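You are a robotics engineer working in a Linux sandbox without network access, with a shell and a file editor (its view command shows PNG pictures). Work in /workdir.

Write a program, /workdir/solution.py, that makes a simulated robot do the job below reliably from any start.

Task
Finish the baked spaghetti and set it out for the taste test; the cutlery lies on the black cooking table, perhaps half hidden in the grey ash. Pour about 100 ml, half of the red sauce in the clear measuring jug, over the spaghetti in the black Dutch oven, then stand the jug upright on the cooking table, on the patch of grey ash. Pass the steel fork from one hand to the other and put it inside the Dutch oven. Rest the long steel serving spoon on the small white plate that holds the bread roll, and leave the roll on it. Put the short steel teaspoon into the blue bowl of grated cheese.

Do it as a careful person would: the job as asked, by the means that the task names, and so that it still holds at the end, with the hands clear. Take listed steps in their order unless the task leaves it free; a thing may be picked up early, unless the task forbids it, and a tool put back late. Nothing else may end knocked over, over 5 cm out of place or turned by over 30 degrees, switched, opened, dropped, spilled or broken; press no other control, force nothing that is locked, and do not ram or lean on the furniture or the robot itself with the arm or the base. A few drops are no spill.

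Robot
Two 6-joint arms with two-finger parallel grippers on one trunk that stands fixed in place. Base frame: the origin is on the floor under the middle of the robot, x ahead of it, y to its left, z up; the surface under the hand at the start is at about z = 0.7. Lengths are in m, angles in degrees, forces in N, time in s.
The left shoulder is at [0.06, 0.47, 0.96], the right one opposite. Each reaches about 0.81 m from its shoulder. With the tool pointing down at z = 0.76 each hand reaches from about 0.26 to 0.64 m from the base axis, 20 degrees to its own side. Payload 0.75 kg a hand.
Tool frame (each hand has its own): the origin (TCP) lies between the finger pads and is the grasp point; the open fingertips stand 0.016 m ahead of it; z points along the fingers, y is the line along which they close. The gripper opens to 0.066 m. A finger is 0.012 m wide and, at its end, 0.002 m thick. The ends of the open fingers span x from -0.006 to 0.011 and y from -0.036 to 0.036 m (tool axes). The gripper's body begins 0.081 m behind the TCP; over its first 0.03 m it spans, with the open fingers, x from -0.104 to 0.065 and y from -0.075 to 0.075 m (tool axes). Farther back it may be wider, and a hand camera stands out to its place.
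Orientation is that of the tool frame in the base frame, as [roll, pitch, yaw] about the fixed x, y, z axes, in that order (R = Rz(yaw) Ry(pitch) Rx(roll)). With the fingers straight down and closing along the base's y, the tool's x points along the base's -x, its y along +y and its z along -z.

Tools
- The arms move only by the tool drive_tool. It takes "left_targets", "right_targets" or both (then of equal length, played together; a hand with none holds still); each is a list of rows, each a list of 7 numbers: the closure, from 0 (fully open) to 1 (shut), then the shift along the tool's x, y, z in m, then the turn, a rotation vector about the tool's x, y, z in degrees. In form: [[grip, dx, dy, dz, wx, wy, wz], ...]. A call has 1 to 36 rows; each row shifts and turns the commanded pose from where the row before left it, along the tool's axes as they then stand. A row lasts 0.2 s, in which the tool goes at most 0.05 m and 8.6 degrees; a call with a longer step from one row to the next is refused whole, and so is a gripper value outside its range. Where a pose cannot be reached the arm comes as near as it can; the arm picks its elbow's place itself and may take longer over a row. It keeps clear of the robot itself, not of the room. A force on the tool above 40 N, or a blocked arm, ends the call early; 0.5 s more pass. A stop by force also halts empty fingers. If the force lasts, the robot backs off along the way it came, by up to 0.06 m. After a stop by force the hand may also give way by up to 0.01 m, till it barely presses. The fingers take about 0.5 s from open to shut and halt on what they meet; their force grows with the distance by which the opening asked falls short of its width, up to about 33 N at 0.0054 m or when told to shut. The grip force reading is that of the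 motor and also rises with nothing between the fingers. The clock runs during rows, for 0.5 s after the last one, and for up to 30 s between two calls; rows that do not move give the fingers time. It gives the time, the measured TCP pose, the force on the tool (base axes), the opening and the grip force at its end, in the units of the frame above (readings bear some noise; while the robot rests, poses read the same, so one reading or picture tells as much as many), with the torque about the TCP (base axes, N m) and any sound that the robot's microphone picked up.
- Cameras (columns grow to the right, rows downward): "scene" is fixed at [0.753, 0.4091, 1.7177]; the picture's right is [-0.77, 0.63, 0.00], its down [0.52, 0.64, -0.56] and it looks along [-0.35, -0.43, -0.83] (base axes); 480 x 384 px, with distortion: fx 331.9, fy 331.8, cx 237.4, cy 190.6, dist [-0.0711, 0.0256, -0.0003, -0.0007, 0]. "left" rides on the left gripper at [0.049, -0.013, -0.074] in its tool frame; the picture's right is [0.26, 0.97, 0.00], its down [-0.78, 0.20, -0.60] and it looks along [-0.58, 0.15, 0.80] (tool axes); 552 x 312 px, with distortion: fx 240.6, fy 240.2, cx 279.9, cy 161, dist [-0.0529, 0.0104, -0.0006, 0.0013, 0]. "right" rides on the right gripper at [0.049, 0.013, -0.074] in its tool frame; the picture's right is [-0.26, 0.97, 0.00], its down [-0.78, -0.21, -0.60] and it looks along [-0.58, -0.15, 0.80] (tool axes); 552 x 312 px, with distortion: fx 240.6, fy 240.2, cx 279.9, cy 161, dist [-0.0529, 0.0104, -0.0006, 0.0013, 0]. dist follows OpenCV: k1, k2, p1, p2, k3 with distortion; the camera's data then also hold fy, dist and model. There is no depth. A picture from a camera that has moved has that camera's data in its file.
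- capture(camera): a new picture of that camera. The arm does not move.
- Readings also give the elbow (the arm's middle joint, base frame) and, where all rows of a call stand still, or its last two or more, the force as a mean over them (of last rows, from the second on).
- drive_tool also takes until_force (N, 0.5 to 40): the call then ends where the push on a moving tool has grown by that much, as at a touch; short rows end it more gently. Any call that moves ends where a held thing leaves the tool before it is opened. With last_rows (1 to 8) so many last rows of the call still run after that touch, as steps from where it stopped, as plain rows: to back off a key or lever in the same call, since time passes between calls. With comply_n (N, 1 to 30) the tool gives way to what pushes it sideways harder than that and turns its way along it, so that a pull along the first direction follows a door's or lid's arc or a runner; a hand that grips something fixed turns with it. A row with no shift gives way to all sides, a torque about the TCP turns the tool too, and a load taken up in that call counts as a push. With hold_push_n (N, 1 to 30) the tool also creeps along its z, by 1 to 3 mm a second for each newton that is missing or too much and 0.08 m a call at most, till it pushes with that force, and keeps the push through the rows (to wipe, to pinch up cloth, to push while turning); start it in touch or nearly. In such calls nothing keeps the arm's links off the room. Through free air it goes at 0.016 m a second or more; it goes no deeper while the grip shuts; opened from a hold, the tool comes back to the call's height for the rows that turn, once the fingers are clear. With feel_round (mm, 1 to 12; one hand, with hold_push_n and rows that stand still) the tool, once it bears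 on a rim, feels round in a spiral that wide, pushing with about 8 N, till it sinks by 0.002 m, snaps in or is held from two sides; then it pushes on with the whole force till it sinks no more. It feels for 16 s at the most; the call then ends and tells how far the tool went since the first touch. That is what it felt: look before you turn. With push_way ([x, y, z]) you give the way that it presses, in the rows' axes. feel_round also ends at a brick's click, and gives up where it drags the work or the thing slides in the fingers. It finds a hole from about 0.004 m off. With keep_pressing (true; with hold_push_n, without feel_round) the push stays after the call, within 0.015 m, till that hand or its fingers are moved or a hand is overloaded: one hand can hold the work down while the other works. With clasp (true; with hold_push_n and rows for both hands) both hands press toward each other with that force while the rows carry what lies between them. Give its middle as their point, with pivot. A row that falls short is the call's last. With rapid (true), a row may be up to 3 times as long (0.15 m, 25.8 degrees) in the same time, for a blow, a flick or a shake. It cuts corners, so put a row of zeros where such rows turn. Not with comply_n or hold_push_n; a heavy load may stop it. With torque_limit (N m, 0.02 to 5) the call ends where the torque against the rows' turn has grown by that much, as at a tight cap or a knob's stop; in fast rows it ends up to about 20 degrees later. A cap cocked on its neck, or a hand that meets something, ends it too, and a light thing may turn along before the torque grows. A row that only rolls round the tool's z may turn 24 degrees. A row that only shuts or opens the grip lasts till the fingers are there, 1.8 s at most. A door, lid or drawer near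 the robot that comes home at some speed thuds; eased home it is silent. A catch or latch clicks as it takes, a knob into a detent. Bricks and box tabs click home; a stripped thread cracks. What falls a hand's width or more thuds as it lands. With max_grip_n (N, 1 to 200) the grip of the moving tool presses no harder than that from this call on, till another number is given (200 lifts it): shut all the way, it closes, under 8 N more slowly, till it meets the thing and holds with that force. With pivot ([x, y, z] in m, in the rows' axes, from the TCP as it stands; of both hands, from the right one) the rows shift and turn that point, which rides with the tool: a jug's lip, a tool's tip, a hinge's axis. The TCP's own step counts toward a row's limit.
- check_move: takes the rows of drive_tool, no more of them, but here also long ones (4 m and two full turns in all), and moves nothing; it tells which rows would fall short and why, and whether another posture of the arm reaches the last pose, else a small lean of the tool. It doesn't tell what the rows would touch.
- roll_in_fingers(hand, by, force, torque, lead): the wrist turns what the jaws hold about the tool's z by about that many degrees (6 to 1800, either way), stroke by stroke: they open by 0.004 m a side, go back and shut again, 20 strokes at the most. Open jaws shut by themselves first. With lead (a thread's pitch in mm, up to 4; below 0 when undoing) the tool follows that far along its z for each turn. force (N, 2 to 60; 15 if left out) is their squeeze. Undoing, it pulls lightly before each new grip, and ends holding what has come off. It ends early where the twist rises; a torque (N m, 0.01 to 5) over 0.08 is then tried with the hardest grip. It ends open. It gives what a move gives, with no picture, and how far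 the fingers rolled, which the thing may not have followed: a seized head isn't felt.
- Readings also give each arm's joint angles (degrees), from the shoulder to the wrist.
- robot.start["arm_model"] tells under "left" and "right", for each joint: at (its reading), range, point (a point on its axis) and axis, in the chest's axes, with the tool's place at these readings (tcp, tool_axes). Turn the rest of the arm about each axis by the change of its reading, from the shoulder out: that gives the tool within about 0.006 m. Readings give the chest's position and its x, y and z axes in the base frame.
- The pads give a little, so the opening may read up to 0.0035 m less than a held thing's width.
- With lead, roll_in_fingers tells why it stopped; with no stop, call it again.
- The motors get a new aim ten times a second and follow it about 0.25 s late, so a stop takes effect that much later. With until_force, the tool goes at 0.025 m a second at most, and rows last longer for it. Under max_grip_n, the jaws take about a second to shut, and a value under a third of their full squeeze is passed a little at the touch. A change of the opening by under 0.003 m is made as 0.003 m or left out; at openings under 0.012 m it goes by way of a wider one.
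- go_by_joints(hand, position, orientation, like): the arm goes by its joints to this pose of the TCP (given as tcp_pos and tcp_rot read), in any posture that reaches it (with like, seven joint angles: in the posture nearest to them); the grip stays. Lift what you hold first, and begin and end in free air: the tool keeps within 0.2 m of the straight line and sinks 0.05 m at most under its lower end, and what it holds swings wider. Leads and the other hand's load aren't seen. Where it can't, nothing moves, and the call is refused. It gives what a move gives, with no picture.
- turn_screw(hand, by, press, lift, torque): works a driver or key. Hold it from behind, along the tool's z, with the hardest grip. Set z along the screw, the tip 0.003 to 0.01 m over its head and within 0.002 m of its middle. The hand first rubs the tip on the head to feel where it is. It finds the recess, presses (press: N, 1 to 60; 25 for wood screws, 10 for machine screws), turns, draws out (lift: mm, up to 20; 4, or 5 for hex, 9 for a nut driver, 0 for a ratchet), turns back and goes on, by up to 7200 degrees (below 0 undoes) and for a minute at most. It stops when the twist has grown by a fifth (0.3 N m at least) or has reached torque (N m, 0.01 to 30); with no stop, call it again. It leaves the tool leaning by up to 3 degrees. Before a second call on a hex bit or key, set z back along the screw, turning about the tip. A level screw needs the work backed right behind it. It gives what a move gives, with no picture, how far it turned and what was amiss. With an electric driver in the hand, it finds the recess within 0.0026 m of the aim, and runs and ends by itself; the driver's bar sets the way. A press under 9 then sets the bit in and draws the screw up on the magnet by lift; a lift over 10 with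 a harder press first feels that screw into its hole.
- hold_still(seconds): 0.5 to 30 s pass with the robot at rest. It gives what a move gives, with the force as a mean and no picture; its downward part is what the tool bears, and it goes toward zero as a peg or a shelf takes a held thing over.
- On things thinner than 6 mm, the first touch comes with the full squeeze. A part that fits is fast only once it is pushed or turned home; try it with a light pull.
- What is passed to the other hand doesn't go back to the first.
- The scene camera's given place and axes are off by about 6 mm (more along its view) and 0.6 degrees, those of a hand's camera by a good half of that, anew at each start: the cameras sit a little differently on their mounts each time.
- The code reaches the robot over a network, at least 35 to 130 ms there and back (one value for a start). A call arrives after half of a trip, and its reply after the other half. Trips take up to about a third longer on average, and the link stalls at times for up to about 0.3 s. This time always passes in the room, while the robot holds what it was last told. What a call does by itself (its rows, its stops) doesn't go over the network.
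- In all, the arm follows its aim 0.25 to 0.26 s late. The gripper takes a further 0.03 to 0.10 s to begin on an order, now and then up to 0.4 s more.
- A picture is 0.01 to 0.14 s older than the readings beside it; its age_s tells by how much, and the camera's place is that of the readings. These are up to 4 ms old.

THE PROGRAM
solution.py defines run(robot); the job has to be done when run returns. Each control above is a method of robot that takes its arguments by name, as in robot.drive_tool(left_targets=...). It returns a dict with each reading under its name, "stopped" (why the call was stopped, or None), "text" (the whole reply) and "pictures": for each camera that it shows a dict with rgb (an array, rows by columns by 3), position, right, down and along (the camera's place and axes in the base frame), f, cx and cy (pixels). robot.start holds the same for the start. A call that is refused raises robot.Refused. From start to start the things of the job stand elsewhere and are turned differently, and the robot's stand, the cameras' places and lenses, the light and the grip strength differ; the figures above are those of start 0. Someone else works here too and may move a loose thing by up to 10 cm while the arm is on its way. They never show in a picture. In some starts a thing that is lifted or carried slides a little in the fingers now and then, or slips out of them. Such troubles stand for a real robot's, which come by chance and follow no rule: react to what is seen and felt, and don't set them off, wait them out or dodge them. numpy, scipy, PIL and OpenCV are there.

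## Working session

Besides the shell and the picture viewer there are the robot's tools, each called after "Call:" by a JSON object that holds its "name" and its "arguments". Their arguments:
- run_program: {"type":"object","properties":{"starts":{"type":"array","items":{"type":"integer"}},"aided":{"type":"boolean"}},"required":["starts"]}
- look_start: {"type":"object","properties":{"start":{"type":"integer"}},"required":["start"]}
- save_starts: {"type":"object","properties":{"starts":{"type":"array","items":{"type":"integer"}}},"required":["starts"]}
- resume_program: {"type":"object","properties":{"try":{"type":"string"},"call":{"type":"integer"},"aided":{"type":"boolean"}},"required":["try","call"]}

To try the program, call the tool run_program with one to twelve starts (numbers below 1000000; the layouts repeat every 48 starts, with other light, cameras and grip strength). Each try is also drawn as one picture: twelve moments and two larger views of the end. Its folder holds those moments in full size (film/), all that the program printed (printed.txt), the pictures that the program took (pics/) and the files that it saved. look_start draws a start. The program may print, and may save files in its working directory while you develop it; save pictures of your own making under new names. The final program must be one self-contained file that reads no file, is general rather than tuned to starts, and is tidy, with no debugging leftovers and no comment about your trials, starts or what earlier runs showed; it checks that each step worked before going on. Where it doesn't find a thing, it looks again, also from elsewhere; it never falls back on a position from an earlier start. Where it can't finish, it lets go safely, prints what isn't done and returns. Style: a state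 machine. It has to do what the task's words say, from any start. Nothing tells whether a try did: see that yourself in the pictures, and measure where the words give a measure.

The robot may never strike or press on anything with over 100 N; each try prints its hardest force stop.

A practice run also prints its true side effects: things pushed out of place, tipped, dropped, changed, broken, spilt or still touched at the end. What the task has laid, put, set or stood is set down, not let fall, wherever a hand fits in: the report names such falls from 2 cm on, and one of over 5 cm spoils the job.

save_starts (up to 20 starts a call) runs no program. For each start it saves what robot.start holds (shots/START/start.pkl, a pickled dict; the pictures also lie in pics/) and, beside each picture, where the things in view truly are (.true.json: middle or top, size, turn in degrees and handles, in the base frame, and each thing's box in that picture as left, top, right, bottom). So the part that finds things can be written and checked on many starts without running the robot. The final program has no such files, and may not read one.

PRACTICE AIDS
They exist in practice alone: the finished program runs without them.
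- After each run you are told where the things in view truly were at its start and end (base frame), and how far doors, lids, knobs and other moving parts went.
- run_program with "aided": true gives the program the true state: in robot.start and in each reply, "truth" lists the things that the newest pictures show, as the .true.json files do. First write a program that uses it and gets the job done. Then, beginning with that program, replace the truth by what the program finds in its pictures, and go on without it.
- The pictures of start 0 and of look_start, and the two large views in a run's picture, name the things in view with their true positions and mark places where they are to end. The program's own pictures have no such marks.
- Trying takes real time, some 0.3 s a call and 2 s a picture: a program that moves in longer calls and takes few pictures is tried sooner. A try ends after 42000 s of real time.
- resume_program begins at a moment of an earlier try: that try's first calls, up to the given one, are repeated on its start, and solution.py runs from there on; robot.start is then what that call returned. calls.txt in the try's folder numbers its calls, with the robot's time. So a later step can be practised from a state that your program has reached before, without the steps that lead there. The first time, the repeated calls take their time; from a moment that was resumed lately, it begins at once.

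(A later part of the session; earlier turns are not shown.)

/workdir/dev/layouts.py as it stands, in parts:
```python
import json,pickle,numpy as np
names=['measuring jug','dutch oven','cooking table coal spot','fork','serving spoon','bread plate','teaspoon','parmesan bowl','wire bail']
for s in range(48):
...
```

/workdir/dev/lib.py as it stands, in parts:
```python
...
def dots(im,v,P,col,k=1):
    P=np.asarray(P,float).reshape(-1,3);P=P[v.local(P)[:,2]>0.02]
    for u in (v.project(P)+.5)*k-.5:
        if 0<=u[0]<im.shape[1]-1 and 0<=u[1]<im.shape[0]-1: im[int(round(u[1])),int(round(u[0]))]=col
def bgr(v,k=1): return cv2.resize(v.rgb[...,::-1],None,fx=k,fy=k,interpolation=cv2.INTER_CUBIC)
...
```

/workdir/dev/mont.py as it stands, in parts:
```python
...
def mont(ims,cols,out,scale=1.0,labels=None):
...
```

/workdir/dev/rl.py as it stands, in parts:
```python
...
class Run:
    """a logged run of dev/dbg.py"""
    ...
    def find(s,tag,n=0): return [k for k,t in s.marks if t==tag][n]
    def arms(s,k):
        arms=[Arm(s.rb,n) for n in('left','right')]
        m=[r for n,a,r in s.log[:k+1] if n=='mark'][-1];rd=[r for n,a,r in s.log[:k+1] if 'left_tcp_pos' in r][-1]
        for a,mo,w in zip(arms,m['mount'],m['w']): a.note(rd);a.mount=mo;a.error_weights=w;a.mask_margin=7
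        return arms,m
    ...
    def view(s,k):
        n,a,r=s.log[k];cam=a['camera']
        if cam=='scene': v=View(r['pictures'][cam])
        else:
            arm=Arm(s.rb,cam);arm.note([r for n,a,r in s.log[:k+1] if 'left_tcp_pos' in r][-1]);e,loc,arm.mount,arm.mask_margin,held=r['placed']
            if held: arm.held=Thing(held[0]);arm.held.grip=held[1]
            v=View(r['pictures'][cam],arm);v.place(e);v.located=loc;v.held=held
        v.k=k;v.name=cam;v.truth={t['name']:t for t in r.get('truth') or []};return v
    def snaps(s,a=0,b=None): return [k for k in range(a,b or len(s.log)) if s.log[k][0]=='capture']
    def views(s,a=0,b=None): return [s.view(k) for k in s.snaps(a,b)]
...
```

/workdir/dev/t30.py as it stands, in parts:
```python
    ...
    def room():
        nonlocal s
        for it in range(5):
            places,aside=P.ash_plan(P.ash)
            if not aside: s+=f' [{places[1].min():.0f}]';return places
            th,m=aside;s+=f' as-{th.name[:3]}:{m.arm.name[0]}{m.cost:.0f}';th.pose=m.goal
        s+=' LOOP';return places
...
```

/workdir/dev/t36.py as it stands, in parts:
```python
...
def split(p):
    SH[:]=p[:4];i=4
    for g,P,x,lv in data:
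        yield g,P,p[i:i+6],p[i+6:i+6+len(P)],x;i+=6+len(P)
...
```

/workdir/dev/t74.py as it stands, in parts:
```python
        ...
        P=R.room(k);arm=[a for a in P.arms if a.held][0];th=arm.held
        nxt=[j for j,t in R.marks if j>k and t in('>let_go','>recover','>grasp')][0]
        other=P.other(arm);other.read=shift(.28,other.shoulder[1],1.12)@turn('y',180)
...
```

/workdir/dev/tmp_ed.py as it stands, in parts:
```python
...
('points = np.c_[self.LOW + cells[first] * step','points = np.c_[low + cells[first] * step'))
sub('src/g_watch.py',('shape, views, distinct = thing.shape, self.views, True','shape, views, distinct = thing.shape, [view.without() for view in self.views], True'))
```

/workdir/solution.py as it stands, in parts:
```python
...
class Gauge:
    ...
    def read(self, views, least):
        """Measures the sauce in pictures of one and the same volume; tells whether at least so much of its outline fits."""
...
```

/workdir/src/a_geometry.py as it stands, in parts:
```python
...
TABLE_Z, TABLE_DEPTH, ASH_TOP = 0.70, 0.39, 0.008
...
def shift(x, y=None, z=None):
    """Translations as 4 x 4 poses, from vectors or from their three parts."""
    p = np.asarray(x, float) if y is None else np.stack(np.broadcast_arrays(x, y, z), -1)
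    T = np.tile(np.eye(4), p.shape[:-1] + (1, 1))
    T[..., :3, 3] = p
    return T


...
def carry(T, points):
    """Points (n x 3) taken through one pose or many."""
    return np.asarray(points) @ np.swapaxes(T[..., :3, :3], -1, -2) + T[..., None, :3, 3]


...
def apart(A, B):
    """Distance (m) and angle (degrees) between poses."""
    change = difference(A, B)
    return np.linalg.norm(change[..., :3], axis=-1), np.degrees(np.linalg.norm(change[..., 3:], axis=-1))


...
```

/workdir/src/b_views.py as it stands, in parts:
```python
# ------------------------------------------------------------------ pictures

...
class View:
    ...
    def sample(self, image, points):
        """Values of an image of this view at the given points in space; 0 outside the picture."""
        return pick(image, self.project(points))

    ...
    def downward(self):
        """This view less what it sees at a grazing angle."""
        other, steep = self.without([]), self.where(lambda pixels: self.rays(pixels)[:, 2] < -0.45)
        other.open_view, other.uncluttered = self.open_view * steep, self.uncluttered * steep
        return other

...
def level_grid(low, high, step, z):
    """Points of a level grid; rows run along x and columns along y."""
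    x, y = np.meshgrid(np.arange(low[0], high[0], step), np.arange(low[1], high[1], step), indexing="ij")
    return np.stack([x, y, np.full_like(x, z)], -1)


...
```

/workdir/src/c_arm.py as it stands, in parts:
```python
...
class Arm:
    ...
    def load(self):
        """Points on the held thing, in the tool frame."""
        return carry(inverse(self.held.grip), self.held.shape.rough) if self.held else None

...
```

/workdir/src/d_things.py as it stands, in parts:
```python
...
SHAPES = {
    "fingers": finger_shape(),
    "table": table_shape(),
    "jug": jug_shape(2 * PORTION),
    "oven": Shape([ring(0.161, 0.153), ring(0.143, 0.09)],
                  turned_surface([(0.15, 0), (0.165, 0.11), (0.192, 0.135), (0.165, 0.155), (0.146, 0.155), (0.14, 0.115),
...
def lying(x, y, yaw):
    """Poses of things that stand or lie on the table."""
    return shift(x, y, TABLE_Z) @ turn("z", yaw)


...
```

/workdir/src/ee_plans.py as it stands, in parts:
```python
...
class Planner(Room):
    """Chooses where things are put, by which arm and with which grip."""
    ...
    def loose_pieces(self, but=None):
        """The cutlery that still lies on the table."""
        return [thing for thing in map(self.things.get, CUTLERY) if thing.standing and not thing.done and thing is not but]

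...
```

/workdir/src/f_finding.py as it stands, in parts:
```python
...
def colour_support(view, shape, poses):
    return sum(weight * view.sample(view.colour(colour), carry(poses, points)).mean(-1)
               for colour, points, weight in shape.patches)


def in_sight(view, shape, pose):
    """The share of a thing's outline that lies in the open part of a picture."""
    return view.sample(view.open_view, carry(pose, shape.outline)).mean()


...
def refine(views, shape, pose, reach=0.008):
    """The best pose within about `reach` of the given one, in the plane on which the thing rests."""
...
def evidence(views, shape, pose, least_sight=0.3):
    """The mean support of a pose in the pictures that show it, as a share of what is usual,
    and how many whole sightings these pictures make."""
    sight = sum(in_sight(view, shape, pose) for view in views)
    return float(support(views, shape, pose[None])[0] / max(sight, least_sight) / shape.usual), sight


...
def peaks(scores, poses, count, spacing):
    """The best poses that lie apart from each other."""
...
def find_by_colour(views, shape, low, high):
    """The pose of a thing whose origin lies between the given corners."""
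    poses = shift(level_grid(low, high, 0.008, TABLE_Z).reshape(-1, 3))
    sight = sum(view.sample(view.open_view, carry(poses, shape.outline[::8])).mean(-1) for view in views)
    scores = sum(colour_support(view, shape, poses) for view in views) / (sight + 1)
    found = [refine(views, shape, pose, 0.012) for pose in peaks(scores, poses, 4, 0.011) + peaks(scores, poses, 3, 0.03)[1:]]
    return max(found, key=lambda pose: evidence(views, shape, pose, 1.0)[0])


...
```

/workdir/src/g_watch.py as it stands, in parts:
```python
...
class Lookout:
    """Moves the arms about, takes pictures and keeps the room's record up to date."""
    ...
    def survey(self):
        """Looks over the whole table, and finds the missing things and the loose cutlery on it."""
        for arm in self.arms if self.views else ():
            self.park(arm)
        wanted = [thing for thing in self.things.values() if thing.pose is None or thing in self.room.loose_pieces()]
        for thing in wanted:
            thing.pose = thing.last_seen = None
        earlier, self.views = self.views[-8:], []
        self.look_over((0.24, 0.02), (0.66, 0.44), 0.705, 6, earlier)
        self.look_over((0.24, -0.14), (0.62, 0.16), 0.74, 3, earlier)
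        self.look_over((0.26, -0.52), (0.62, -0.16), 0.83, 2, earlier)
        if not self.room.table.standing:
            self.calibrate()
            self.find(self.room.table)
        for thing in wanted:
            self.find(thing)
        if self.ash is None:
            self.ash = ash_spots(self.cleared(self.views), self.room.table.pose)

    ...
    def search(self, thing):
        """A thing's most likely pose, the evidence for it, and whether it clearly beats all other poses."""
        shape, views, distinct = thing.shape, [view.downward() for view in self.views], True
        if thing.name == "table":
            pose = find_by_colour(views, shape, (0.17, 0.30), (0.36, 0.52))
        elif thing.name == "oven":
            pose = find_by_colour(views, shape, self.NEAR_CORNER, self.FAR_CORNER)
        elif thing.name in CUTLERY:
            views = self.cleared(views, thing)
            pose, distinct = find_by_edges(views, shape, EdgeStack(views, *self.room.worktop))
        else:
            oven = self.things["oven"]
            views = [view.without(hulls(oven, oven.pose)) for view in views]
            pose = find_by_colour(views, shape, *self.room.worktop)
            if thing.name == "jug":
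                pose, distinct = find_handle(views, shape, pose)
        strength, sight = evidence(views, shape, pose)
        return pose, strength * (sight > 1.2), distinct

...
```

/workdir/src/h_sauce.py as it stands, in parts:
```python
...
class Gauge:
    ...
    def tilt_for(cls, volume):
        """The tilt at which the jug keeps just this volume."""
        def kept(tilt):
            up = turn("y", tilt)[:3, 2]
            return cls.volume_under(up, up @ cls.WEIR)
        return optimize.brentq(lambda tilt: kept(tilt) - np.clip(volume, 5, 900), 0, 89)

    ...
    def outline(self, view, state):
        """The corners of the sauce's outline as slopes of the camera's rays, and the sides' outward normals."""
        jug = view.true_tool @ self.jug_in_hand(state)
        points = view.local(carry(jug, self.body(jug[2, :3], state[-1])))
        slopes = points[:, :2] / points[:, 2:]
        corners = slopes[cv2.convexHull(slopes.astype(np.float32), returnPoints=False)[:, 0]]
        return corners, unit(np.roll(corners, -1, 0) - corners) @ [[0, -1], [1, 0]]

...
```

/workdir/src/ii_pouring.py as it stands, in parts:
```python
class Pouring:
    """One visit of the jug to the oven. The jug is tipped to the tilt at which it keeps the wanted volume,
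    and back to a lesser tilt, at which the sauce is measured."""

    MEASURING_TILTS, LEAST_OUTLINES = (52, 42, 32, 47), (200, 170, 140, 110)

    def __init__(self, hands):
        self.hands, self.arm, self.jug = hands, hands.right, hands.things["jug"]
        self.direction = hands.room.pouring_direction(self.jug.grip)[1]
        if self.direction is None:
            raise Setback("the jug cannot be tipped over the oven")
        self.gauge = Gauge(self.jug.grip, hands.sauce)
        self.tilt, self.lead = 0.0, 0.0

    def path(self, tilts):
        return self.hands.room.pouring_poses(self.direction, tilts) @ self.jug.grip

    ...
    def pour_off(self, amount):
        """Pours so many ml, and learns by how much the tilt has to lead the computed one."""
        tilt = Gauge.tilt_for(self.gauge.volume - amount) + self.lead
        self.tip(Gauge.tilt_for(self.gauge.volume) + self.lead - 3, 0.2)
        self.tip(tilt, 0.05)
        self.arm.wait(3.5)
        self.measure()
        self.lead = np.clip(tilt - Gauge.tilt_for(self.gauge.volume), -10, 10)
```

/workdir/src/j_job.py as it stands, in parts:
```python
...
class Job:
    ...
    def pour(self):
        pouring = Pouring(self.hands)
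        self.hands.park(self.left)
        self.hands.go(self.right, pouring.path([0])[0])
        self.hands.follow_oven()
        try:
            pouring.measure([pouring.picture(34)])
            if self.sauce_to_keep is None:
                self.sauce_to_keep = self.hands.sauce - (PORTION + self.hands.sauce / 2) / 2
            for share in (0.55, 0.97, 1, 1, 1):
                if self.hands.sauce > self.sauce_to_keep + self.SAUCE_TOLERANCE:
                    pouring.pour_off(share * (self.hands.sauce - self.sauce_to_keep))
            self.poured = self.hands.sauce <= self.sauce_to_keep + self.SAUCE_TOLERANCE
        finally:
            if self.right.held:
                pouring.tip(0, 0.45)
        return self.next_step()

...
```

```bash
cd /workdir/dev && export OMP_NUM_THREADS=1 OPENBLAS_NUM_THREADS=1 && python3 - <<'E'
from rl import *
np.set_printoptions(precision=3)
R=Run('032_start69')
V=R.views(0,R.find('>recover'))[:11]
S=SHAPES['oven'];ims=[]
for v in V:
    im=bgr(v);dots(im,v,carry(lying(.399,.312,0),S.outline),(0,0,255));dots(im,v,carry(lying(.444,-.271,0),S.outline),(0,255,0));ims.append(im)
mont(ims+[cv2.resize(R.log[0][2]['pictures']['scene']['rgb'][...,::-1],(390,312))],3,'v.png',.8)
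D=[v.downward() for v in V]
for p in (lying(.399,.312,0),lying(.444,-.271,0)):
    p=refine(D,S,p,.02);print(p[:2,3],evidence(D,S,p),[round(float(colour_support(v,S,p[None])[0]),2) for v in D],[round(float(in_sight(v,S,p)),2) for v in D])
poses = shift(level_grid(Lookout.NEAR_CORNER,Lookout.FAR_CORNER, 0.008, TABLE_Z).reshape(-1, 3))
sight = sum(view.sample(view.open_view, carry(poses, S.outline[::8])).mean(-1) for view in D)
scores = sum(colour_support(view, S, poses) for view in D) / (sight + 1)
for p in peaks(scores,poses,8,.03): print(p[:2,3],scores[np.argmin(apart(poses,p)[0])].round(2),end=';')
E
grep -n "def colour" -A26 ../src/b_views.py
```

```text
[0.391 0.302] (0.5862559055087213, np.float32(2.2956138)) [0.87, 1.19, 0.96, 0.74, 0.89, 0.81, 0.16, 0.2, 0.08, 0.0, 0.0] [0.34, 0.33, 0.4, 0.36, 0.32, 0.31, 0.09, 0.07, 0.07, 0.0, 0.0]
[ 0.425 -0.28 ] (0.9185103642152221, np.float32(2.0112739)) [0.0, 0.0, 0.0, 0.0, 0.0, 0.0, 0.63, -0.26, 0.21, 1.11, 2.31] [0.0, 0.0, 0.0, 0.0, 0.0, 0.0, 0.28, 0.09, 0.2, 0.8, 0.64]
[0.394 0.3  ] 1.6;[0.346 0.268] 1.53;[0.362 0.3  ] 1.47;[ 0.426 -0.292] 1.45;[0.378 0.268] 1.41;[ 0.402 -0.324] 1.32;[ 0.378 -0.244] 1.28;[0.386 0.332] 1.27;73:    def colour(self, name):
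74-        """How well each pixel fits a colour, from -1 to 1; 0 where the view is hidden."""
75-        if name not in self.colours:
76-            rgb = cv2.GaussianBlur(self.rgb.astype(np.float32), (0, 0), 0.7) + 6
77-            warm, yellow = np.log(rgb[..., 0] / rgb[..., 1]), np.log(rgb[..., 1] / rgb[..., 2])
78-            values = np.stack([warm, yellow, warm - yellow, rgb.max(-1) / 400], -1)
79-            low, high = np.array(COLOURS[name], np.float32).T
80-            inside = np.minimum(values - low, high - values).min(-1)
81-            self.colours[name] = np.clip(inside / 0.04, -1, 1)
82-        return self.colours[name] * self.uncluttered
83-
84-    def edges(self, blur):
85-        if blur not in self.fields:
86-            self.fields[blur] = edge_field(self.rgb, self.uncluttered, blur)
87-        return self.fields[blur]
88-
89-    def past(self, clouds):
90-        """Where the camera sees past the convex hulls of clouds of points, which are given in its own frame."""
91-        mask = np.ones(self.rgb.shape[:2], np.uint8)
92-        for cloud in clouds:
93-            cloud = cloud[cloud[:, 2] > 0.015]
94-            if len(cloud):
95-                cv2.fillConvexPoly(mask, cv2.convexHull(self.to_pixels(cloud).astype(np.int32)), 0)
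96-        return mask
97-
98-    def whole(self):
99-        """This view with all that the camera's own hand does not hide."""
```

View /workdir/dev/v.png

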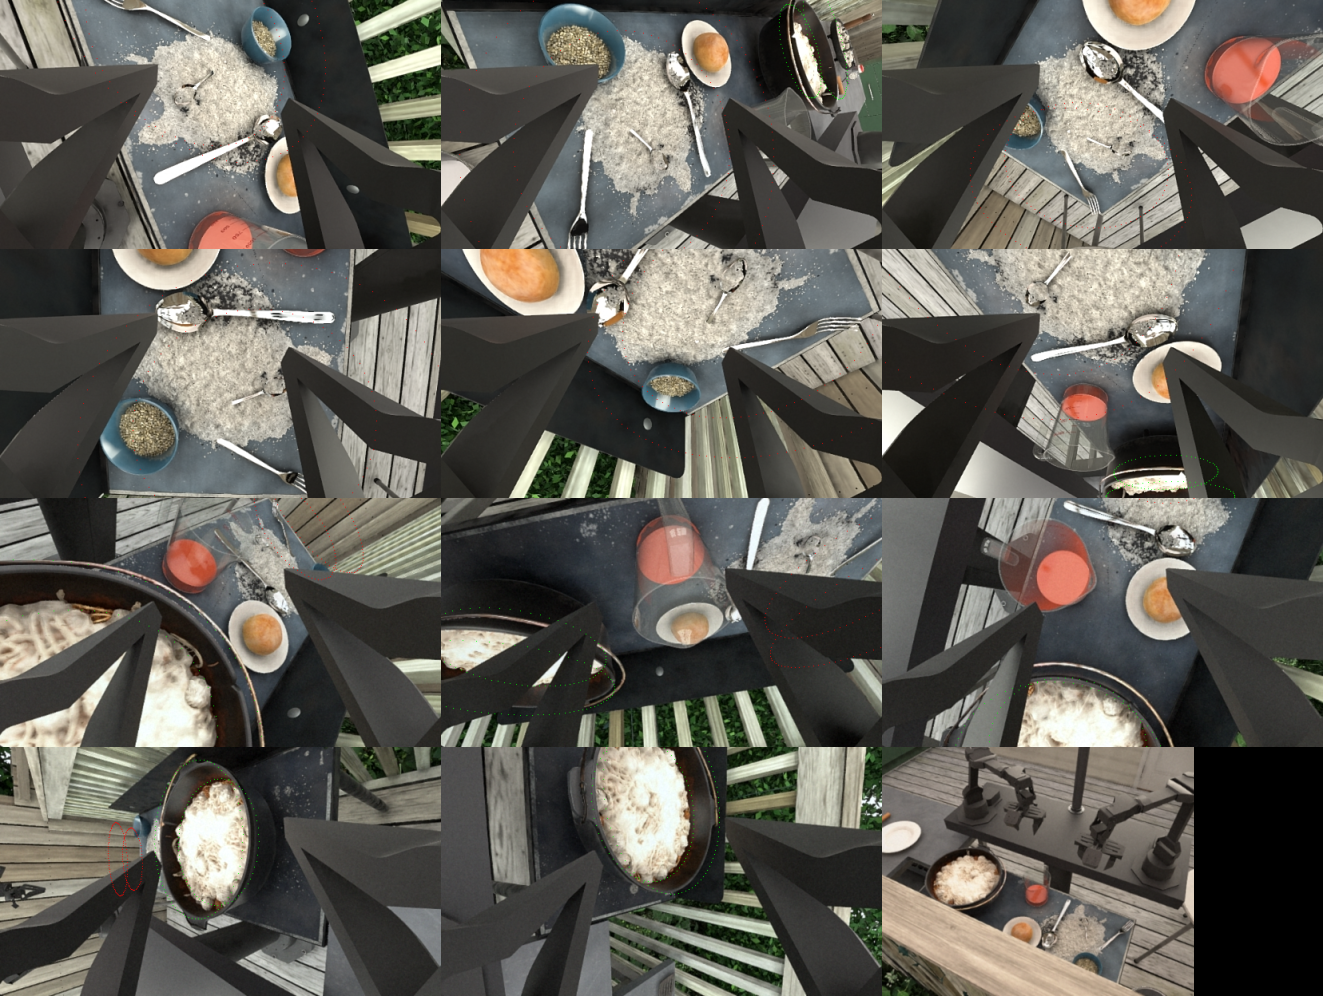

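```bash
cd /workdir && python3 - <<'E'
import sys;sys.path.insert(0,'dev');from ed import sub
sub('src/g_watch.py',
('''        """Looks over the whole table, and finds the missing things and the loose cutlery on it."""''',
'''        """Looks over the whole table, and finds the missing things and the loose cutlery on it.
        Until one survey has been completed, all things are sought afresh."""'''),
('''        wanted = [thing for thing in self.things.values() if thing.pose is None or thing in self.room.loose_pieces()]''',
'''        wanted = [thing for thing in self.things.values() if self.ash is None or thing.pose is None or thing in self.room.loose_pieces()]'''),
('''            pose = find_by_colour(views, shape, self.NEAR_CORNER, self.FAR_CORNER)''',
'''            pose = find_by_colour(views, shape, self.NEAR_CORNER, (self.FAR_CORNER[0], -0.05))'''))
sub('src/f_finding.py',('peaks(scores, poses, 3, 0.03)[1:]]','peaks(scores, poses, 3, 0.03)[1:]]'))
E
cd dev && export OMP_NUM_THREADS=1 && python3 - <<'E'
import pickle,numpy as np,glob
for run in '013_start0 013_start12 014_start0 015_start12 015_start15 016_start0 016_start3 018_start3 019_start0 019_start18 019_start23 032_start68 032_start70 032_start85 032_start88 032_start91 032_start95'.split():
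    L=[(n,r) for n,a,r in pickle.load(open(f'../runs/{run}/log.pkl','rb')) if 'wall' in r and 'clock' in r]
    if not L: print(run,'no wall');continue
    c=np.array([r['clock'] for n,r in L]);w=np.array([r['wall'] for n,r in L]);w-=w[0]
    rate=np.diff(w)/np.maximum(np.diff(c),.1);k=np.flatnonzero((rate>12)&(np.diff(w)>60))
    if not len(k): print(run,'rate',round(w[-1]/c[-1],1));continue
    k=k[0];t=np.arange(c[k],c[-1],15)
    print(run,'pre',round(w[k]/c[k],1),'at',int(w[k]),np.round(np.diff(np.interp(np.r_[t,c[-1]],c,w))/np.diff(np.r_[t,c[-1]])).astype(int),int(w[-1]))
E
grep -n "COLOURS" -A10 ../src/b_views.py | head -16
```

```text
013_start0 no wall
013_start12 no wall
014_start0 no wall
015_start12 no wall
015_start15 no wall
016_start0 no wall
016_start3 no wall
018_start3 no wall
019_start0 no wall
019_start18 no wall
019_start23 no wall
032_start68 pre 2.3 at 430 [55 84 89] 3152
032_start70 pre 2.3 at 367 [53 80 83] 2965
032_start85 pre 2.2 at 370 [51 83 86] 3286
032_start88 pre 2.0 at 325 [59 90 96] 3566
032_start91 pre 2.0 at 671 [74 89 81 73 69] 5982
032_start95 rate 1.9
4:COLOURS = {
5-    "sauce": [(0.38, 3.0), (-0.2, 1.5), (0.18, 3.0), (0.15, 1.0)],
6-    "bread": [(0.16, 0.7), (0.14, 0.9), (-0.4, 0.16), (0.25, 1.0)],
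7-    "blue": [(-1.0, -0.10), (-0.35, 0.25), (-1.0, -0.12), (0.05, 1.0)],
8-    "cheese": [(-0.1, 0.25), (0.08, 0.5), (-0.4, 0.0), (0.15, 0.55)],
9-    "pale": [(-0.12, 0.25), (-0.15, 0.3), (-0.25, 0.15), (0.30, 1.0)],
10-    "slate": [(-0.4, -0.02), (-0.35, 0.15), (-0.25, 0.15), (0.05, 0.45)],
11-}
12-
13-
14-class View:
--
79:            low, high = np.array(COLOURS[name], np.float32).T
80-            inside = np.minimum(values - low, high - values).min(-1)
81-            self.colours[name] = np.clip(inside / 0.04, -1, 1)
82-        return self.colours[name] * self.uncluttered
```

```bash
cd /workdir && python3 - <<'E'
import os,glob,pickle,numpy as np
for d in sorted(glob.glob('runs/01[3-9]_*')+glob.glob('runs/020_*')):
    try: real=os.path.getmtime(d+'/printed.txt')-os.path.getmtime(d+'/solution.py')
    except Exception as e: print(d,'-');continue
    last=open(d+'/calls.txt').read().strip().split('\n')[-1][:50]
    s=''
    if os.path.exists(d+'/log.pkl'):
        L=pickle.load(open(d+'/log.pkl','rb'));c=0;M={}
        for n,a,r in L:
            c=r.get('clock',c)
            if n=='mark' and r['tag'] in('>pour','<pour'): M.setdefault(r['tag'],c)
        s=str(M)
    print(d[5:],int(real),last,s)
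E
```

```text
013_start0 4401 119 242.1 s drive_tool {}
013_start12 3599 136 264.9 s drive_tool {}
014_start0 899 89 239.6 s drive_tool {}
014_start12 174 57 149.6 s drive_tool {}
014_start23 137 46 103.3 s drive_tool {}
015_start12 987 98 267.9 s drive_tool {}
015_start15 1077 128 331.9 s drive_tool {}
015_start28 735 87 233.6 s drive_tool {}
016_start0 8552 163 390.2 s drive_tool {'>pour': 127.0, '<pour': 210.9}
016_start23 14463 173 372.8 s capture {'>pour': 111.2, '<pour': 188.4}
016_start3 7177 203 484.0 s capture {'>pour': 148.0, '<pour': 220.8}
017_start0 656 323 563.3 s capture 
018_start0 581 320 492.1 s capture 
018_start3 437 219 379.0 s capture {}
019_start0 16919 265 621.7 s drive_tool {'>pour': 122.8, '<pour': 265.7}
019_start12 9849 348 796.2 s drive_tool 
019_start18 36068 253 692.1 s go_by_joints {'>pour': 118.6, '<pour': 253.1}
019_start23 25767 247 535.7 s drive_tool {'>pour': 107.2, '<pour': 213.3}
019_start3 17604 458 1096.0 s drive_tool 
019_start36 10052 302 672.0 s drive_tool 
runs/020_start9 -
```

```bash
cd /workdir && python3 - <<'E'
import sys;sys.path.insert(0,'dev');from ed import sub
sub('src/j_job.py',('''            for share in (0.55, 0.97, 1, 1, 1):''','''            for share in (0.5, 1, 1, 1, 1):'''))
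sub('src/ii_pouring.py',('''    MEASURING_TILTS, LEAST_OUTLINES = (52, 42, 32, 47), (200, 170, 140, 110)
''','''    MEASURING_TILTS, LEAST_OUTLINES = (52, 42, 32, 47), (200, 170, 140, 110)
    # The last ml at a tilt run too slowly to be waited for.
    DRIBBLE = 3.0
'''),('''Gauge.tilt_for(self.gauge.volume - amount) + self.lead''','''Gauge.tilt_for(self.gauge.volume - amount - self.DRIBBLE) + self.lead'''))
E
cat > dev/t92.py <<'E'
# margins of the colour searches on logged surveys; AUG="gain r b" changes the pictures
from rl import *
NM={'oven':'dutch oven','plate':'bread plate','roll':'bread plate','bowl':'parmesan bowl','jug':'measuring jug'}
rng=np.random.default_rng(int(os.environ.get('SEED',0)))
for run in sys.argv[1:]:
    R=Run(run);V=[R.view(k) for k in R.snaps()[:11]];T={}
    for v in V[::-1]: T.update(v.truth)
    o=''
    if os.environ.get('AUG'):
        g=np.exp(rng.choice([-1,1])*.2+np.r_[rng.normal(0,.03),0,rng.normal(0,.03)]);o+=str(np.round(g,2).tolist())
        for v in V: v.rgb=np.clip(v.rgb*g,0,255).astype(np.uint8)
    L=Lookout.__new__(Lookout);L.arms=R.arms(R.find('>survey'))[0];L.room=Planner(L.arms);L.things=L.room.things;L.views=V;bad=False
    for th in [L.room.table]+[L.things[n] for n in NM]:
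        p,s,d=L.search(th);th.pose=p
        c=np.array(T['bread plate']['centre'])+[-.28,.41,0] if th.name=='table' else np.array(T[NM[th.name]]['centre'])
        e=np.linalg.norm((p[:3,3]-c)[:2])*1e3
        if e>40 or s<.72: o+=f' {th.name} e{e:.0f} s{s:.2f}';bad=True
    if bad: print(run,o,flush=True)
print('done',len(sys.argv)-1)
E
cd dev; export OMP_NUM_THREADS=1 OPENBLAS_NUM_THREADS=1; A=$(ls -d ../runs/03[0-2]_*/log.pkl | sed 's/...runs.//;s/.log.pkl//'); B=$(ls -d ../runs/02[7-9]_*/log.pkl | sed 's/...runs.//;s/.log.pkl//'); time (AUG=1 timeout 400 python3 t92.py $A > /tmp/a1.txt 2>&1 & AUG=1 SEED=1 timeout 400 python3 t92.py $B > /tmp/a2.txt 2>&1; wait); cat /tmp/a1.txt /tmp/a2.txt | cut -c1-160; python3 t92.py 032_start69
```

```text
030_start100 [1.22, 1.22, 1.25] plate e2 s0.63 bowl e13 s0.69
030_start102 [1.23, 1.22, 1.2] oven e41 s0.82 plate e8 s0.69
030_start107 [1.2, 1.22, 1.18] plate e4 s0.65
030_start118 [0.82, 0.82, 0.76] plate e2 s0.56 roll e9 s0.70
030_start122 [1.21, 1.22, 1.18] plate e7 s0.51 roll e8 s0.65
030_start133 [1.2, 1.22, 1.21] plate e7 s0.66
030_start141 [0.83, 0.82, 0.84] plate e8 s0.60
030_start142 [0.85, 0.82, 0.8] table e10 s0.67 plate e20 s0.51 roll e19 s0.67
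030_start66 [0.83, 0.82, 0.84] oven e32 s0.71 plate e2 s0.58 roll e9 s0.70
030_start99 [0.81, 0.82, 0.82] plate e0 s0.70 roll e4 s0.72
031_start104 [1.21, 1.22, 1.22] plate e5 s0.71
031_start105 [1.24, 1.22, 1.23] plate e12 s0.57 jug e15 s0.56
031_start107 [0.8, 0.82, 0.82] plate e4 s0.63 roll e4 s0.72
031_start108 [0.84, 0.82, 0.86] plate e5 s0.67 roll e8 s0.66
031_start109 [1.28, 1.22, 1.27] plate e4 s0.56
031_start119 [0.86, 0.82, 0.87] plate e10 s0.70
031_start76 [1.29, 1.22, 1.27] bowl e582 s0.00
031_start87 [0.79, 0.82, 0.82] plate e5 s0.65 roll e3 s0.70
031_start90 [1.25, 1.22, 1.18] plate e18 s0.60 roll e15 s0.69
031_start95 [1.24, 1.22, 1.25] plate e2 s0.70
031_start96 [0.79, 0.82, 0.8] table e11 s0.66 plate e4 s0.68 jug e15 s0.72
032_start108 [1.18, 1.22, 1.29] plate e4 s0.65 roll e7 s0.66
032_start130 [0.81, 0.82, 0.83] jug e14 s0.55
032_start142 [1.28, 1.22, 1.27] table e6 s0.71 plate e19 s0.55
032_start66 [1.24, 1.22, 1.14] plate e1 s0.62
032_start69 [1.2, 1.22, 1.29] plate e7 s0.59
032_start70 [0.8, 0.82, 0.84] table e8 s0.67 plate e14 s0.41 roll e13 s0.63 jug e10 s0.56
032_start85 [1.22, 1.22, 1.3] plate e7 s0.70
032_start88 [0.8, 0.82, 0.81] jug e23 s0.70
032_start90 [1.18, 1.22, 1.18] plate e8 s0.58 roll e15 s0.69
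032_start91 [1.24, 1.22, 1.27] plate e4 s0.63
032_start95 [1.19, 1.22, 1.28] plate e3 s0.65
done 36
027_start53 [0.84, 0.82, 0.83] plate e5 s0.66
027_start55 [1.17, 1.22, 1.26] plate e5 s0.60 roll e6 s0.72
027_start63 [0.83, 0.82, 0.83] plate e5 s0.62
027_start64 [1.24, 1.22, 1.19] table e2 s0.70 plate e11 s0.52 roll e17 s0.70 jug e15 s0.70
027_start72 [0.82, 0.82, 0.81] plate e16 s0.50 jug e7 s0.71
027_start73 [0.8, 0.82, 0.81] jug e28 s0.68
027_start81 [0.81, 0.82, 0.85] table e24 s0.67 oven e45 s0.74 plate e8 s0.53 roll e6 s0.68 jug e15 s0.66
027_start83 [1.26, 1.22, 1.13] plate e16 s0.56 roll e16 s0.71 jug e24 s0.47
027_start89 [0.81, 0.82, 0.81] plate e7 s0.66
028_start117 [0.79, 0.82, 0.81] plate e1 s0.60
028_start118 [0.87, 0.82, 0.83] plate e4 s0.51 roll e12 s0.72 bowl e7 s0.69
028_start126 [1.2, 1.22, 1.22] plate e8 s0.61 roll e3 s0.64 jug e21 s0.58
028_start127 [1.19, 1.22, 1.22] roll e3 s0.66
028_start133 [1.24, 1.22, 1.25] plate e8 s0.62
028_start134 [1.19, 1.22, 1.25] plate e7 s0.71 roll e6 s0.64
028_start135 [1.2, 1.22, 1.25] plate e3 s0.72
029_start136 [1.18, 1.22, 1.21] table e75 s0.70 plate e7 s0.58 roll e7 s0.64 jug e21 s0.51
029_start138 [1.23, 1.22, 1.19] plate e11 s0.54 roll e11 s0.70
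029_start139 [0.79, 0.82, 0.82] table e5 s0.65 plate e6 s0.54 jug e12 s0.71
029_start140 [0.82, 0.82, 0.84] plate e9 s0.66 roll e8 s0.69
029_start141 [0.78, 0.82, 0.83] plate e5 s0.67
029_start142 [0.81, 0.82, 0.8] plate e8 s0.48 roll e16 s0.64
029_start143 [0.84, 0.82, 0.82] plate e4 s0.64
029_start63 [0.81, 0.82, 0.78] plate e5 s0.62 roll e2 s0.70
029_start66 [1.22, 1.22, 1.21] plate e2 s0.62
029_start72 [0.82, 0.82, 0.78] plate e10 s0.56 jug e11 s0.63
029_start81 [0.79, 0.82, 0.84] table e122 s0.49 oven e46 s0.73 plate e6 s0.57 roll e16 s0.63 bowl e601 s0.03 jug e15 s0.65
done 34
032_start69  plate e7 s0.64
done 1
real	2m37.299s
user	4m46.752s
sys	0m15.224s
```

```bash
cd /workdir && cat src/b_views.py
```

```text
# ------------------------------------------------------------------ pictures

# Ranges of log(red / green), log(green / blue), their difference and the brightness.
COLOURS = {
    "sauce": [(0.38, 3.0), (-0.2, 1.5), (0.18, 3.0), (0.15, 1.0)],
    "bread": [(0.16, 0.7), (0.14, 0.9), (-0.4, 0.16), (0.25, 1.0)],
    "blue": [(-1.0, -0.10), (-0.35, 0.25), (-1.0, -0.12), (0.05, 1.0)],
    "cheese": [(-0.1, 0.25), (0.08, 0.5), (-0.4, 0.0), (0.15, 0.55)],
    "pale": [(-0.12, 0.25), (-0.15, 0.3), (-0.25, 0.15), (0.30, 1.0)],
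    "slate": [(-0.4, -0.02), (-0.35, 0.15), (-0.25, 0.15), (0.05, 0.45)],
}


class View:
    """A picture with its camera. `tool` is the read pose of the hand that carries the camera."""

    def __init__(self, picture, arm=None):
        self.rgb = np.asarray(picture["rgb"])
        self.height, self.width = self.rgb.shape[:2]
        self.K = np.array([[picture["f"], 0, picture["cx"]],
                           [0, picture.get("fy", picture["f"]), picture["cy"]], [0, 0, 1.0]])
        self.dist = np.array(picture.get("dist", np.zeros(5)), float)
        u, _, vt = np.linalg.svd(np.array([picture["right"], picture["down"], picture["along"]]).T)
        camera = make_pose(u @ vt, picture["position"])
        self.arm = arm
        self.tool = arm.read.copy() if arm else camera
        self.open_view = arm.open_view() if arm else np.ones(self.rgb.shape[:2], np.float32)
        self.uncluttered = self.open_view
        self.basis = arm.error_basis(self.tool) if arm else None
        self.place(self.basis @ arm.error_weights if arm else np.zeros(6))
        self.located = False
        self.colours, self.fields = {}, {}

    def place(self, error):
        """Takes the camera's carrier to be off its reading by `error`."""
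        self.error = error
        self.true_tool = nudged(self.tool, error)
        self.pose = self.true_tool @ self.arm.mount if self.arm else self.true_tool
        self.eye = self.pose[:3, 3]

    def local(self, points):
        return (np.asarray(points) - self.eye) @ self.pose[:3, :3]

    def project(self, points):
        return self.to_pixels(self.local(points))

    def to_pixels(self, p):
        depth = np.maximum(p[..., 2], 1e-4)
        x, y = np.clip(p[..., 0] / depth, -3, 3), np.clip(p[..., 1] / depth, -3, 3)
        k1, k2, p1, p2, _ = self.dist
        r2 = x * x + y * y
        radial = 1 + k1 * r2 + k2 * r2 * r2
        u = x * radial + 2 * p1 * x * y + p2 * (r2 + 2 * x * x)
        v = y * radial + p1 * (r2 + 2 * y * y) + 2 * p2 * x * y
        return np.stack([self.K[0, 0] * u + self.K[0, 2], self.K[1, 1] * v + self.K[1, 2]], -1)

    def slopes(self, pixels):
        pixels = np.asarray(pixels, float).reshape(-1, 1, 2)
        return cv2.undistortPoints(pixels, self.K, self.dist).reshape(-1, 2)

    def rays(self, pixels):
        s = self.slopes(pixels)
        return unit(np.c_[s, np.ones(len(s))] @ self.pose[:3, :3].T)

    def on_level(self, pixels, z):
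        rays = self.rays(pixels)
        return self.eye + rays * ((z - self.eye[2]) / np.minimum(rays[:, 2], -1e-3))[:, None]

    def sample(self, image, points):
        """Values of an image of this view at the given points in space; 0 outside the picture."""
        return pick(image, self.project(points))

    def colour(self, name):
        """How well each pixel fits a colour, from -1 to 1; 0 where the view is hidden."""
        if name not in self.colours:
            rgb = cv2.GaussianBlur(self.rgb.astype(np.float32), (0, 0), 0.7) + 6
            warm, yellow = np.log(rgb[..., 0] / rgb[..., 1]), np.log(rgb[..., 1] / rgb[..., 2])
            values = np.stack([warm, yellow, warm - yellow, rgb.max(-1) / 400], -1)
            low, high = np.array(COLOURS[name], np.float32).T
            inside = np.minimum(values - low, high - values).min(-1)
            self.colours[name] = np.clip(inside / 0.04, -1, 1)
        return self.colours[name] * self.uncluttered

    def edges(self, blur):
        if blur not in self.fields:
            self.fields[blur] = edge_field(self.rgb, self.uncluttered, blur)
        return self.fields[blur]

    def past(self, clouds):
        """Where the camera sees past the convex hulls of clouds of points, which are given in its own frame."""
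        mask = np.ones(self.rgb.shape[:2], np.uint8)
        for cloud in clouds:
            cloud = cloud[cloud[:, 2] > 0.015]
            if len(cloud):
                cv2.fillConvexPoly(mask, cv2.convexHull(self.to_pixels(cloud).astype(np.int32)), 0)
        return mask

    def whole(self):
        """This view with all that the camera's own hand does not hide."""
        other = copy.copy(self)
        other.uncluttered, other.fields = self.open_view, {}
        return other

    def where(self, test):
        """The mask of the pixels that pass a test, which is given every other one of them."""
        pixels = np.stack(np.meshgrid(np.arange(0, self.width, 2), np.arange(0, self.height, 2)), -1) + 0.5
        passed = test(pixels).reshape(pixels.shape[:2]).astype(np.uint8)
        return cv2.resize(passed, (self.width, self.height), interpolation=cv2.INTER_NEAREST)

    def downward(self):
        """This view less what it sees at a grazing angle."""
        other, steep = self.without([]), self.where(lambda pixels: self.rays(pixels)[:, 2] < -0.45)
        other.open_view, other.uncluttered = self.open_view * steep, self.uncluttered * steep
        return other

    def without(self, clouds, table=None):
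        """This view less the known things (clouds of points) and all that is not within the table's border."""
        def on_table(pixels):
            x, y, _ = carry(inverse(table), self.on_level(pixels, TABLE_Z)).T
            return (x > 0.006) & (x < TABLE_DEPTH - 0.008) & (y < -0.006)

        mask = self.past(map(self.local, clouds))
        if table is not None:
            mask &= self.where(on_table)
        other = copy.copy(self)
        other.uncluttered = self.uncluttered * cv2.erode(mask, np.ones((5, 5)))
        other.colours, other.fields = {}, {}
        return other


def edge_field(rgb, usable, blur):
    """The direction of the edge at each pixel as (cos 2a, sin 2a), shortened where the edge is faint."""
    image = np.sqrt(rgb.astype(np.float32) + 8)
    dx, dy = (cv2.Scharr(image, -1, *order, scale=1 / 32) for order in ((1, 0), (0, 1)))
    mean = np.full((1, 3), 1 / 3, np.float32)
    xx, yy, xy = (cv2.transform(a * b, mean) for a, b in ((dx, dx), (dy, dy), (dx, dy)))
    strength = (xx + yy + 0.006) ** 0.75
    field = np.dstack([(yy - xx) / strength * usable, -2 * xy / strength * usable])
    return cv2.GaussianBlur(field, (0, 0), blur)


def doubled(directions):
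    """Plane directions as (cos 2a, sin 2a)."""
    x, y = directions[..., 0], directions[..., 1]
    return np.stack([x * x - y * y, 2 * x * y], -1) / (x * x + y * y + 1e-12)[..., None]


def pick(image, pixels):
    """Interpolated values of an image at pixels (... x 2); 0 outside the picture."""
    shape = pixels.shape[:-1]
    count = int(np.prod(shape))
    flat = np.zeros((-(-max(count, 1) // 1024) * 1024, 2), np.float32)
    flat[:count] = pixels.reshape(-1, 2)
    values = cv2.remap(image, flat.reshape(-1, 1024, 2), None, cv2.INTER_LINEAR)
    return values.reshape((-1,) + image.shape[2:])[:count].reshape(shape + image.shape[2:])


def level_grid(low, high, step, z):
    """Points of a level grid; rows run along x and columns along y."""
    x, y = np.meshgrid(np.arange(low[0], high[0], step), np.arange(low[1], high[1], step), indexing="ij")
    return np.stack([x, y, np.full_like(x, z)], -1)


class TableMap:
    """Landmarks on the table top, by which the true poses of the hands are found.

    The joint readings are some degrees off. Each picture is matched to the landmarks, and a
    bundle adjustment then fits the landmarks, the pictures' poses and each arm's error model.
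    """

    LOW, HIGH = (0.17, -0.25), (0.72, 0.50)
    LEVEL, LEVEL_SPREAD, ASH_DEPTH = TABLE_Z + 0.003, 0.004, 0.0062
    SPREAD = np.r_[[0.0015] * 3, [np.radians(0.4)] * 3]
    FOUNDING_VIEWS, LATER_VIEWS = 8, 6

    def __init__(self, arms):
        self.arms = arms
        self.sift = cv2.SIFT_create(contrastThreshold=0.012)
        self.views = []
        self.points = np.zeros((0, 3))
        self.looks = np.zeros((0, 128), np.float32)
        self.heights = np.zeros(0)
        self.sightings = []

    def features(self, view):
        """Places, looks and likely heights of the marks that a picture shows on the table."""
        def shown(grid, pixels):
            return (pick(view.uncluttered, pixels) > 0.99) & (unit(view.eye - grid)[..., 2] > 0.35)

        step, coarse = 0.001, level_grid(self.LOW, self.HIGH, 0.01, self.LEVEL)
        reached = np.vstack([coarse[shown(coarse, view.project(coarse))], view.eye])
        low, high = np.clip([reached.min(0)[:2] - 0.02, reached.max(0)[:2] + 0.02], self.LOW, self.HIGH)
        grid = level_grid(low, high + 0.01, step, self.LEVEL)
        pixels = np.stack([view.project(row) for row in grid]).astype(np.float32)
        grain = max(view.eye[2] - self.LEVEL, 0.05) / view.K[0, 0]
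        grey = cv2.GaussianBlur(cv2.cvtColor(view.rgb, cv2.COLOR_RGB2GRAY), (0, 0), 0.4 * step / grain)
        usable = shown(grid, pixels)
        keys, looks = self.sift.detectAndCompute(pick(grey, pixels), cv2.erode(usable.astype(np.uint8), np.ones((7, 7))))
        if looks is None:
            return np.zeros((0, 3)), np.zeros((0, 128), np.float32), np.zeros(0)
        cells = np.array([key.pt[::-1] for key in keys])
        rounded, first = np.unique(np.round(cells).astype(int), axis=0, return_index=True)
        points = np.c_[low + cells[first] * step, np.full(len(first), self.LEVEL)]
        ash, seen = (cv2.blur(layer.astype(np.float32), (45, 45))[tuple(rounded.T)]
                     for layer in (usable & (pick(view.colour("pale"), pixels) > 0), usable))
        return points, looks[first], TABLE_Z + self.ASH_DEPTH * (ash / seen) ** 3

    def likest(self, points, looks):
        """For each feature the likest landmark near it, or -1 if one at another place is almost as like."""
        gaps = (looks ** 2).sum(1)[:, None] + (self.looks ** 2).sum(1) - 2 * looks @ self.looks.T
        gaps[cdist(points[:, :2], self.points[:, :2]) > 0.09] = np.inf
        best, least = gaps.argmin(1), gaps.min(1)
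        gaps[cdist(self.points[best, :2], self.points[:, :2]) < 0.004] = np.inf
        return np.where(least < np.minimum(0.68 * gaps.min(1), 300 ** 2), best, -1)

    def match(self, points, looks):
        """Pairs (feature, landmark) that look alike and agree on one plane."""
        if len(points) < 12 or len(self.points) < 12:
            return np.zeros((2, 0), int)
        best = np.concatenate([self.likest(points[k:k + 100], looks[k:k + 100]) for k in range(0, len(points), 100)])
        ours = np.flatnonzero(best >= 0)
        if len(ours) < 12:
            return np.zeros((2, 0), int)
        _, agree = cv2.findHomography(points[ours, :2], self.points[best[ours], :2], cv2.RANSAC, 0.003, maxIters=5000)
        ours = ours[agree[:, 0] > 0] if agree is not None else ours[:0]
        return np.array([ours, best[ours]])

    def add(self, view, clouds):
        """Finds the true pose of a view, if it shows enough of the landmarks past the clouds of points on tall things.
        The first views found the map."""
        points, looks, heights = self.features(view.without(clouds))
        ours, theirs = self.match(points, looks)
        if self.views and len(ours) < 16:
            return
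        if len(self.views) == self.FOUNDING_VIEWS + self.LATER_VIEWS:
            del self.views[self.FOUNDING_VIEWS], self.sightings[self.FOUNDING_VIEWS]
        new = np.setdiff1d(np.arange(len(points) if len(self.views) < self.FOUNDING_VIEWS else 0), ours)
        if len(self.points):
            crowd = cKDTree(self.points).query_ball_point(points[new], 0.01, return_length=True)
            new = new[crowd < 14]
        marks = np.r_[theirs, len(self.points) + np.arange(len(new))].astype(int)
        pixels = view.project(points[np.r_[ours, new].astype(int)])
        self.sightings.append((marks, view.slopes(pixels) if len(pixels) else pixels))
        self.points = np.vstack([self.points, points[new]])
        self.looks = np.vstack([self.looks, looks[new]])
        self.heights = np.r_[self.heights, heights[new]]
        self.views.append(view)
        view.located = True
        self.adjust()

    def adjust(self, rounds=6):
        views, count = self.views, len(self.views)
        seen_in = np.concatenate([np.full(len(marks), k) for k, (marks, _) in enumerate(self.sightings)])
        marks = np.concatenate([marks for marks, _ in self.sightings])
        slopes = np.vstack([slopes for _, slopes in self.sightings])
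        shared = np.bincount(marks)[marks] > 1
        used, mark = np.unique(marks[shared], return_inverse=True)
        which, slope = seen_in[shared], slopes[shared]
        focal = np.array([view.K[0, 0] for view in views])[which]
        prior = self.prior()
        for k in range(rounds if len(used) else 0):
            R = np.array([view.pose[:3, :3] for view in views])[which]
            eye = np.array([view.eye for view in views])[which]
            pivot = np.array([view.true_tool[:3, 3] for view in views])[which]
            X = self.points[used][mark]
            p = ((X - eye)[:, None] @ R)[:, 0]
            seen = p[:, :2] / p[:, 2:]
            miss = (slope - seen) * focal[:, None]
            scale = max(0.6, 20.0 / 4 ** k)
            weight = 1 / (1 + (miss ** 2).sum(1) / scale ** 2) / 0.6 ** 2
            by_point = (np.swapaxes(R[:, :, :2], 1, 2) - seen[:, :, None] * R[:, None, :, 2]) * (focal / p[:, 2])[:, None, None]
            by_view = np.concatenate([-by_point, np.cross(by_point, (X - pivot)[:, None])], 2)
            point_t = np.swapaxes(by_point, 1, 2) * weight[:, None, None]
            view_t = np.swapaxes(by_view, 1, 2) * weight[:, None, None]

            PP, gp = np.zeros((len(used), 3, 3)), np.zeros((len(used), 3))
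            VV, gv = np.zeros((count, 6, 6)), np.zeros((count, 6))
            VP = np.zeros((len(used), count, 6, 3))
            np.add.at(PP, mark, point_t @ by_point)
            np.add.at(gp, mark, (point_t @ miss[:, :, None])[..., 0])
            np.add.at(VV, which, view_t @ by_view)
            np.add.at(gv, which, (view_t @ miss[:, :, None])[..., 0])
            np.add.at(VP, (mark, which), view_t @ by_point)
            rise = self.heights[used] - self.points[used, 2]
            flat = self.LEVEL_SPREAD ** 2 / (self.LEVEL_SPREAD ** 2 + rise ** 2) ** 2
            plane = np.c_[self.points[used, :2], np.ones(len(used))]
            PP[:, 2, 2] += flat
            gp[:, 2] += flat * (plane @ np.linalg.solve(plane.T * flat @ plane, plane.T * flat @ rise))
            PP = np.linalg.inv(PP + np.eye(3))
            VP = VP.reshape(len(used), 6 * count, 3)
            reduced = VP @ PP
            errors = np.concatenate([view.error for view in views])
            H = linalg.block_diag(*VV) + prior - np.tensordot(reduced, VP, ((0, 2), (0, 2)))
            g = gv.ravel() - prior @ errors - np.tensordot(reduced, gp, ((0, 2), (0, 1)))
            change = np.linalg.solve(H, g)
            self.points[used] += (PP @ (gp - change @ VP)[:, :, None])[..., 0]
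            for view, step in zip(views, change.reshape(count, 6)):
                view.place(difference(view.tool, nudged(view.true_tool, step)))

        for view, (own, slopes) in zip(views, self.sightings):
            alone = ~np.isin(own, used)
            rays = np.c_[slopes[alone], np.ones(alone.sum())] @ view.pose[:3, :3].T
            self.points[own[alone]] = view.eye + rays * ((self.LEVEL - view.eye[2]) / rays[:, 2:])
        for arm in self.arms:
            own = [view for view in views if view.arm is arm]
            if own:
                weights = [1 / self.SPREAD] * (len(own) - 1) + [2.5 / self.SPREAD]
                basis = np.vstack([view.basis * weight[:, None] for view, weight in zip(own, weights)])
                errors = np.concatenate([view.error * weight for view, weight in zip(own, weights)])
                arm.error_weights = np.linalg.solve(basis.T @ basis + np.eye(basis.shape[1]), basis.T @ errors)

    def prior(self):
        """Inverse covariance of all views' pose errors; views of one arm share its error model."""
        size = 6 * len(self.views)
        spread = np.zeros((size, size))
        for i, a in enumerate(self.views):
            for j, b in enumerate(self.views):
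                block = spread[6 * i:6 * i + 6, 6 * j:6 * j + 6]
                if a.arm is b.arm:
                    block += a.basis @ b.basis.T
                if i == j:
                    block += np.diag(self.SPREAD ** 2)
        return np.linalg.inv(spread)
```

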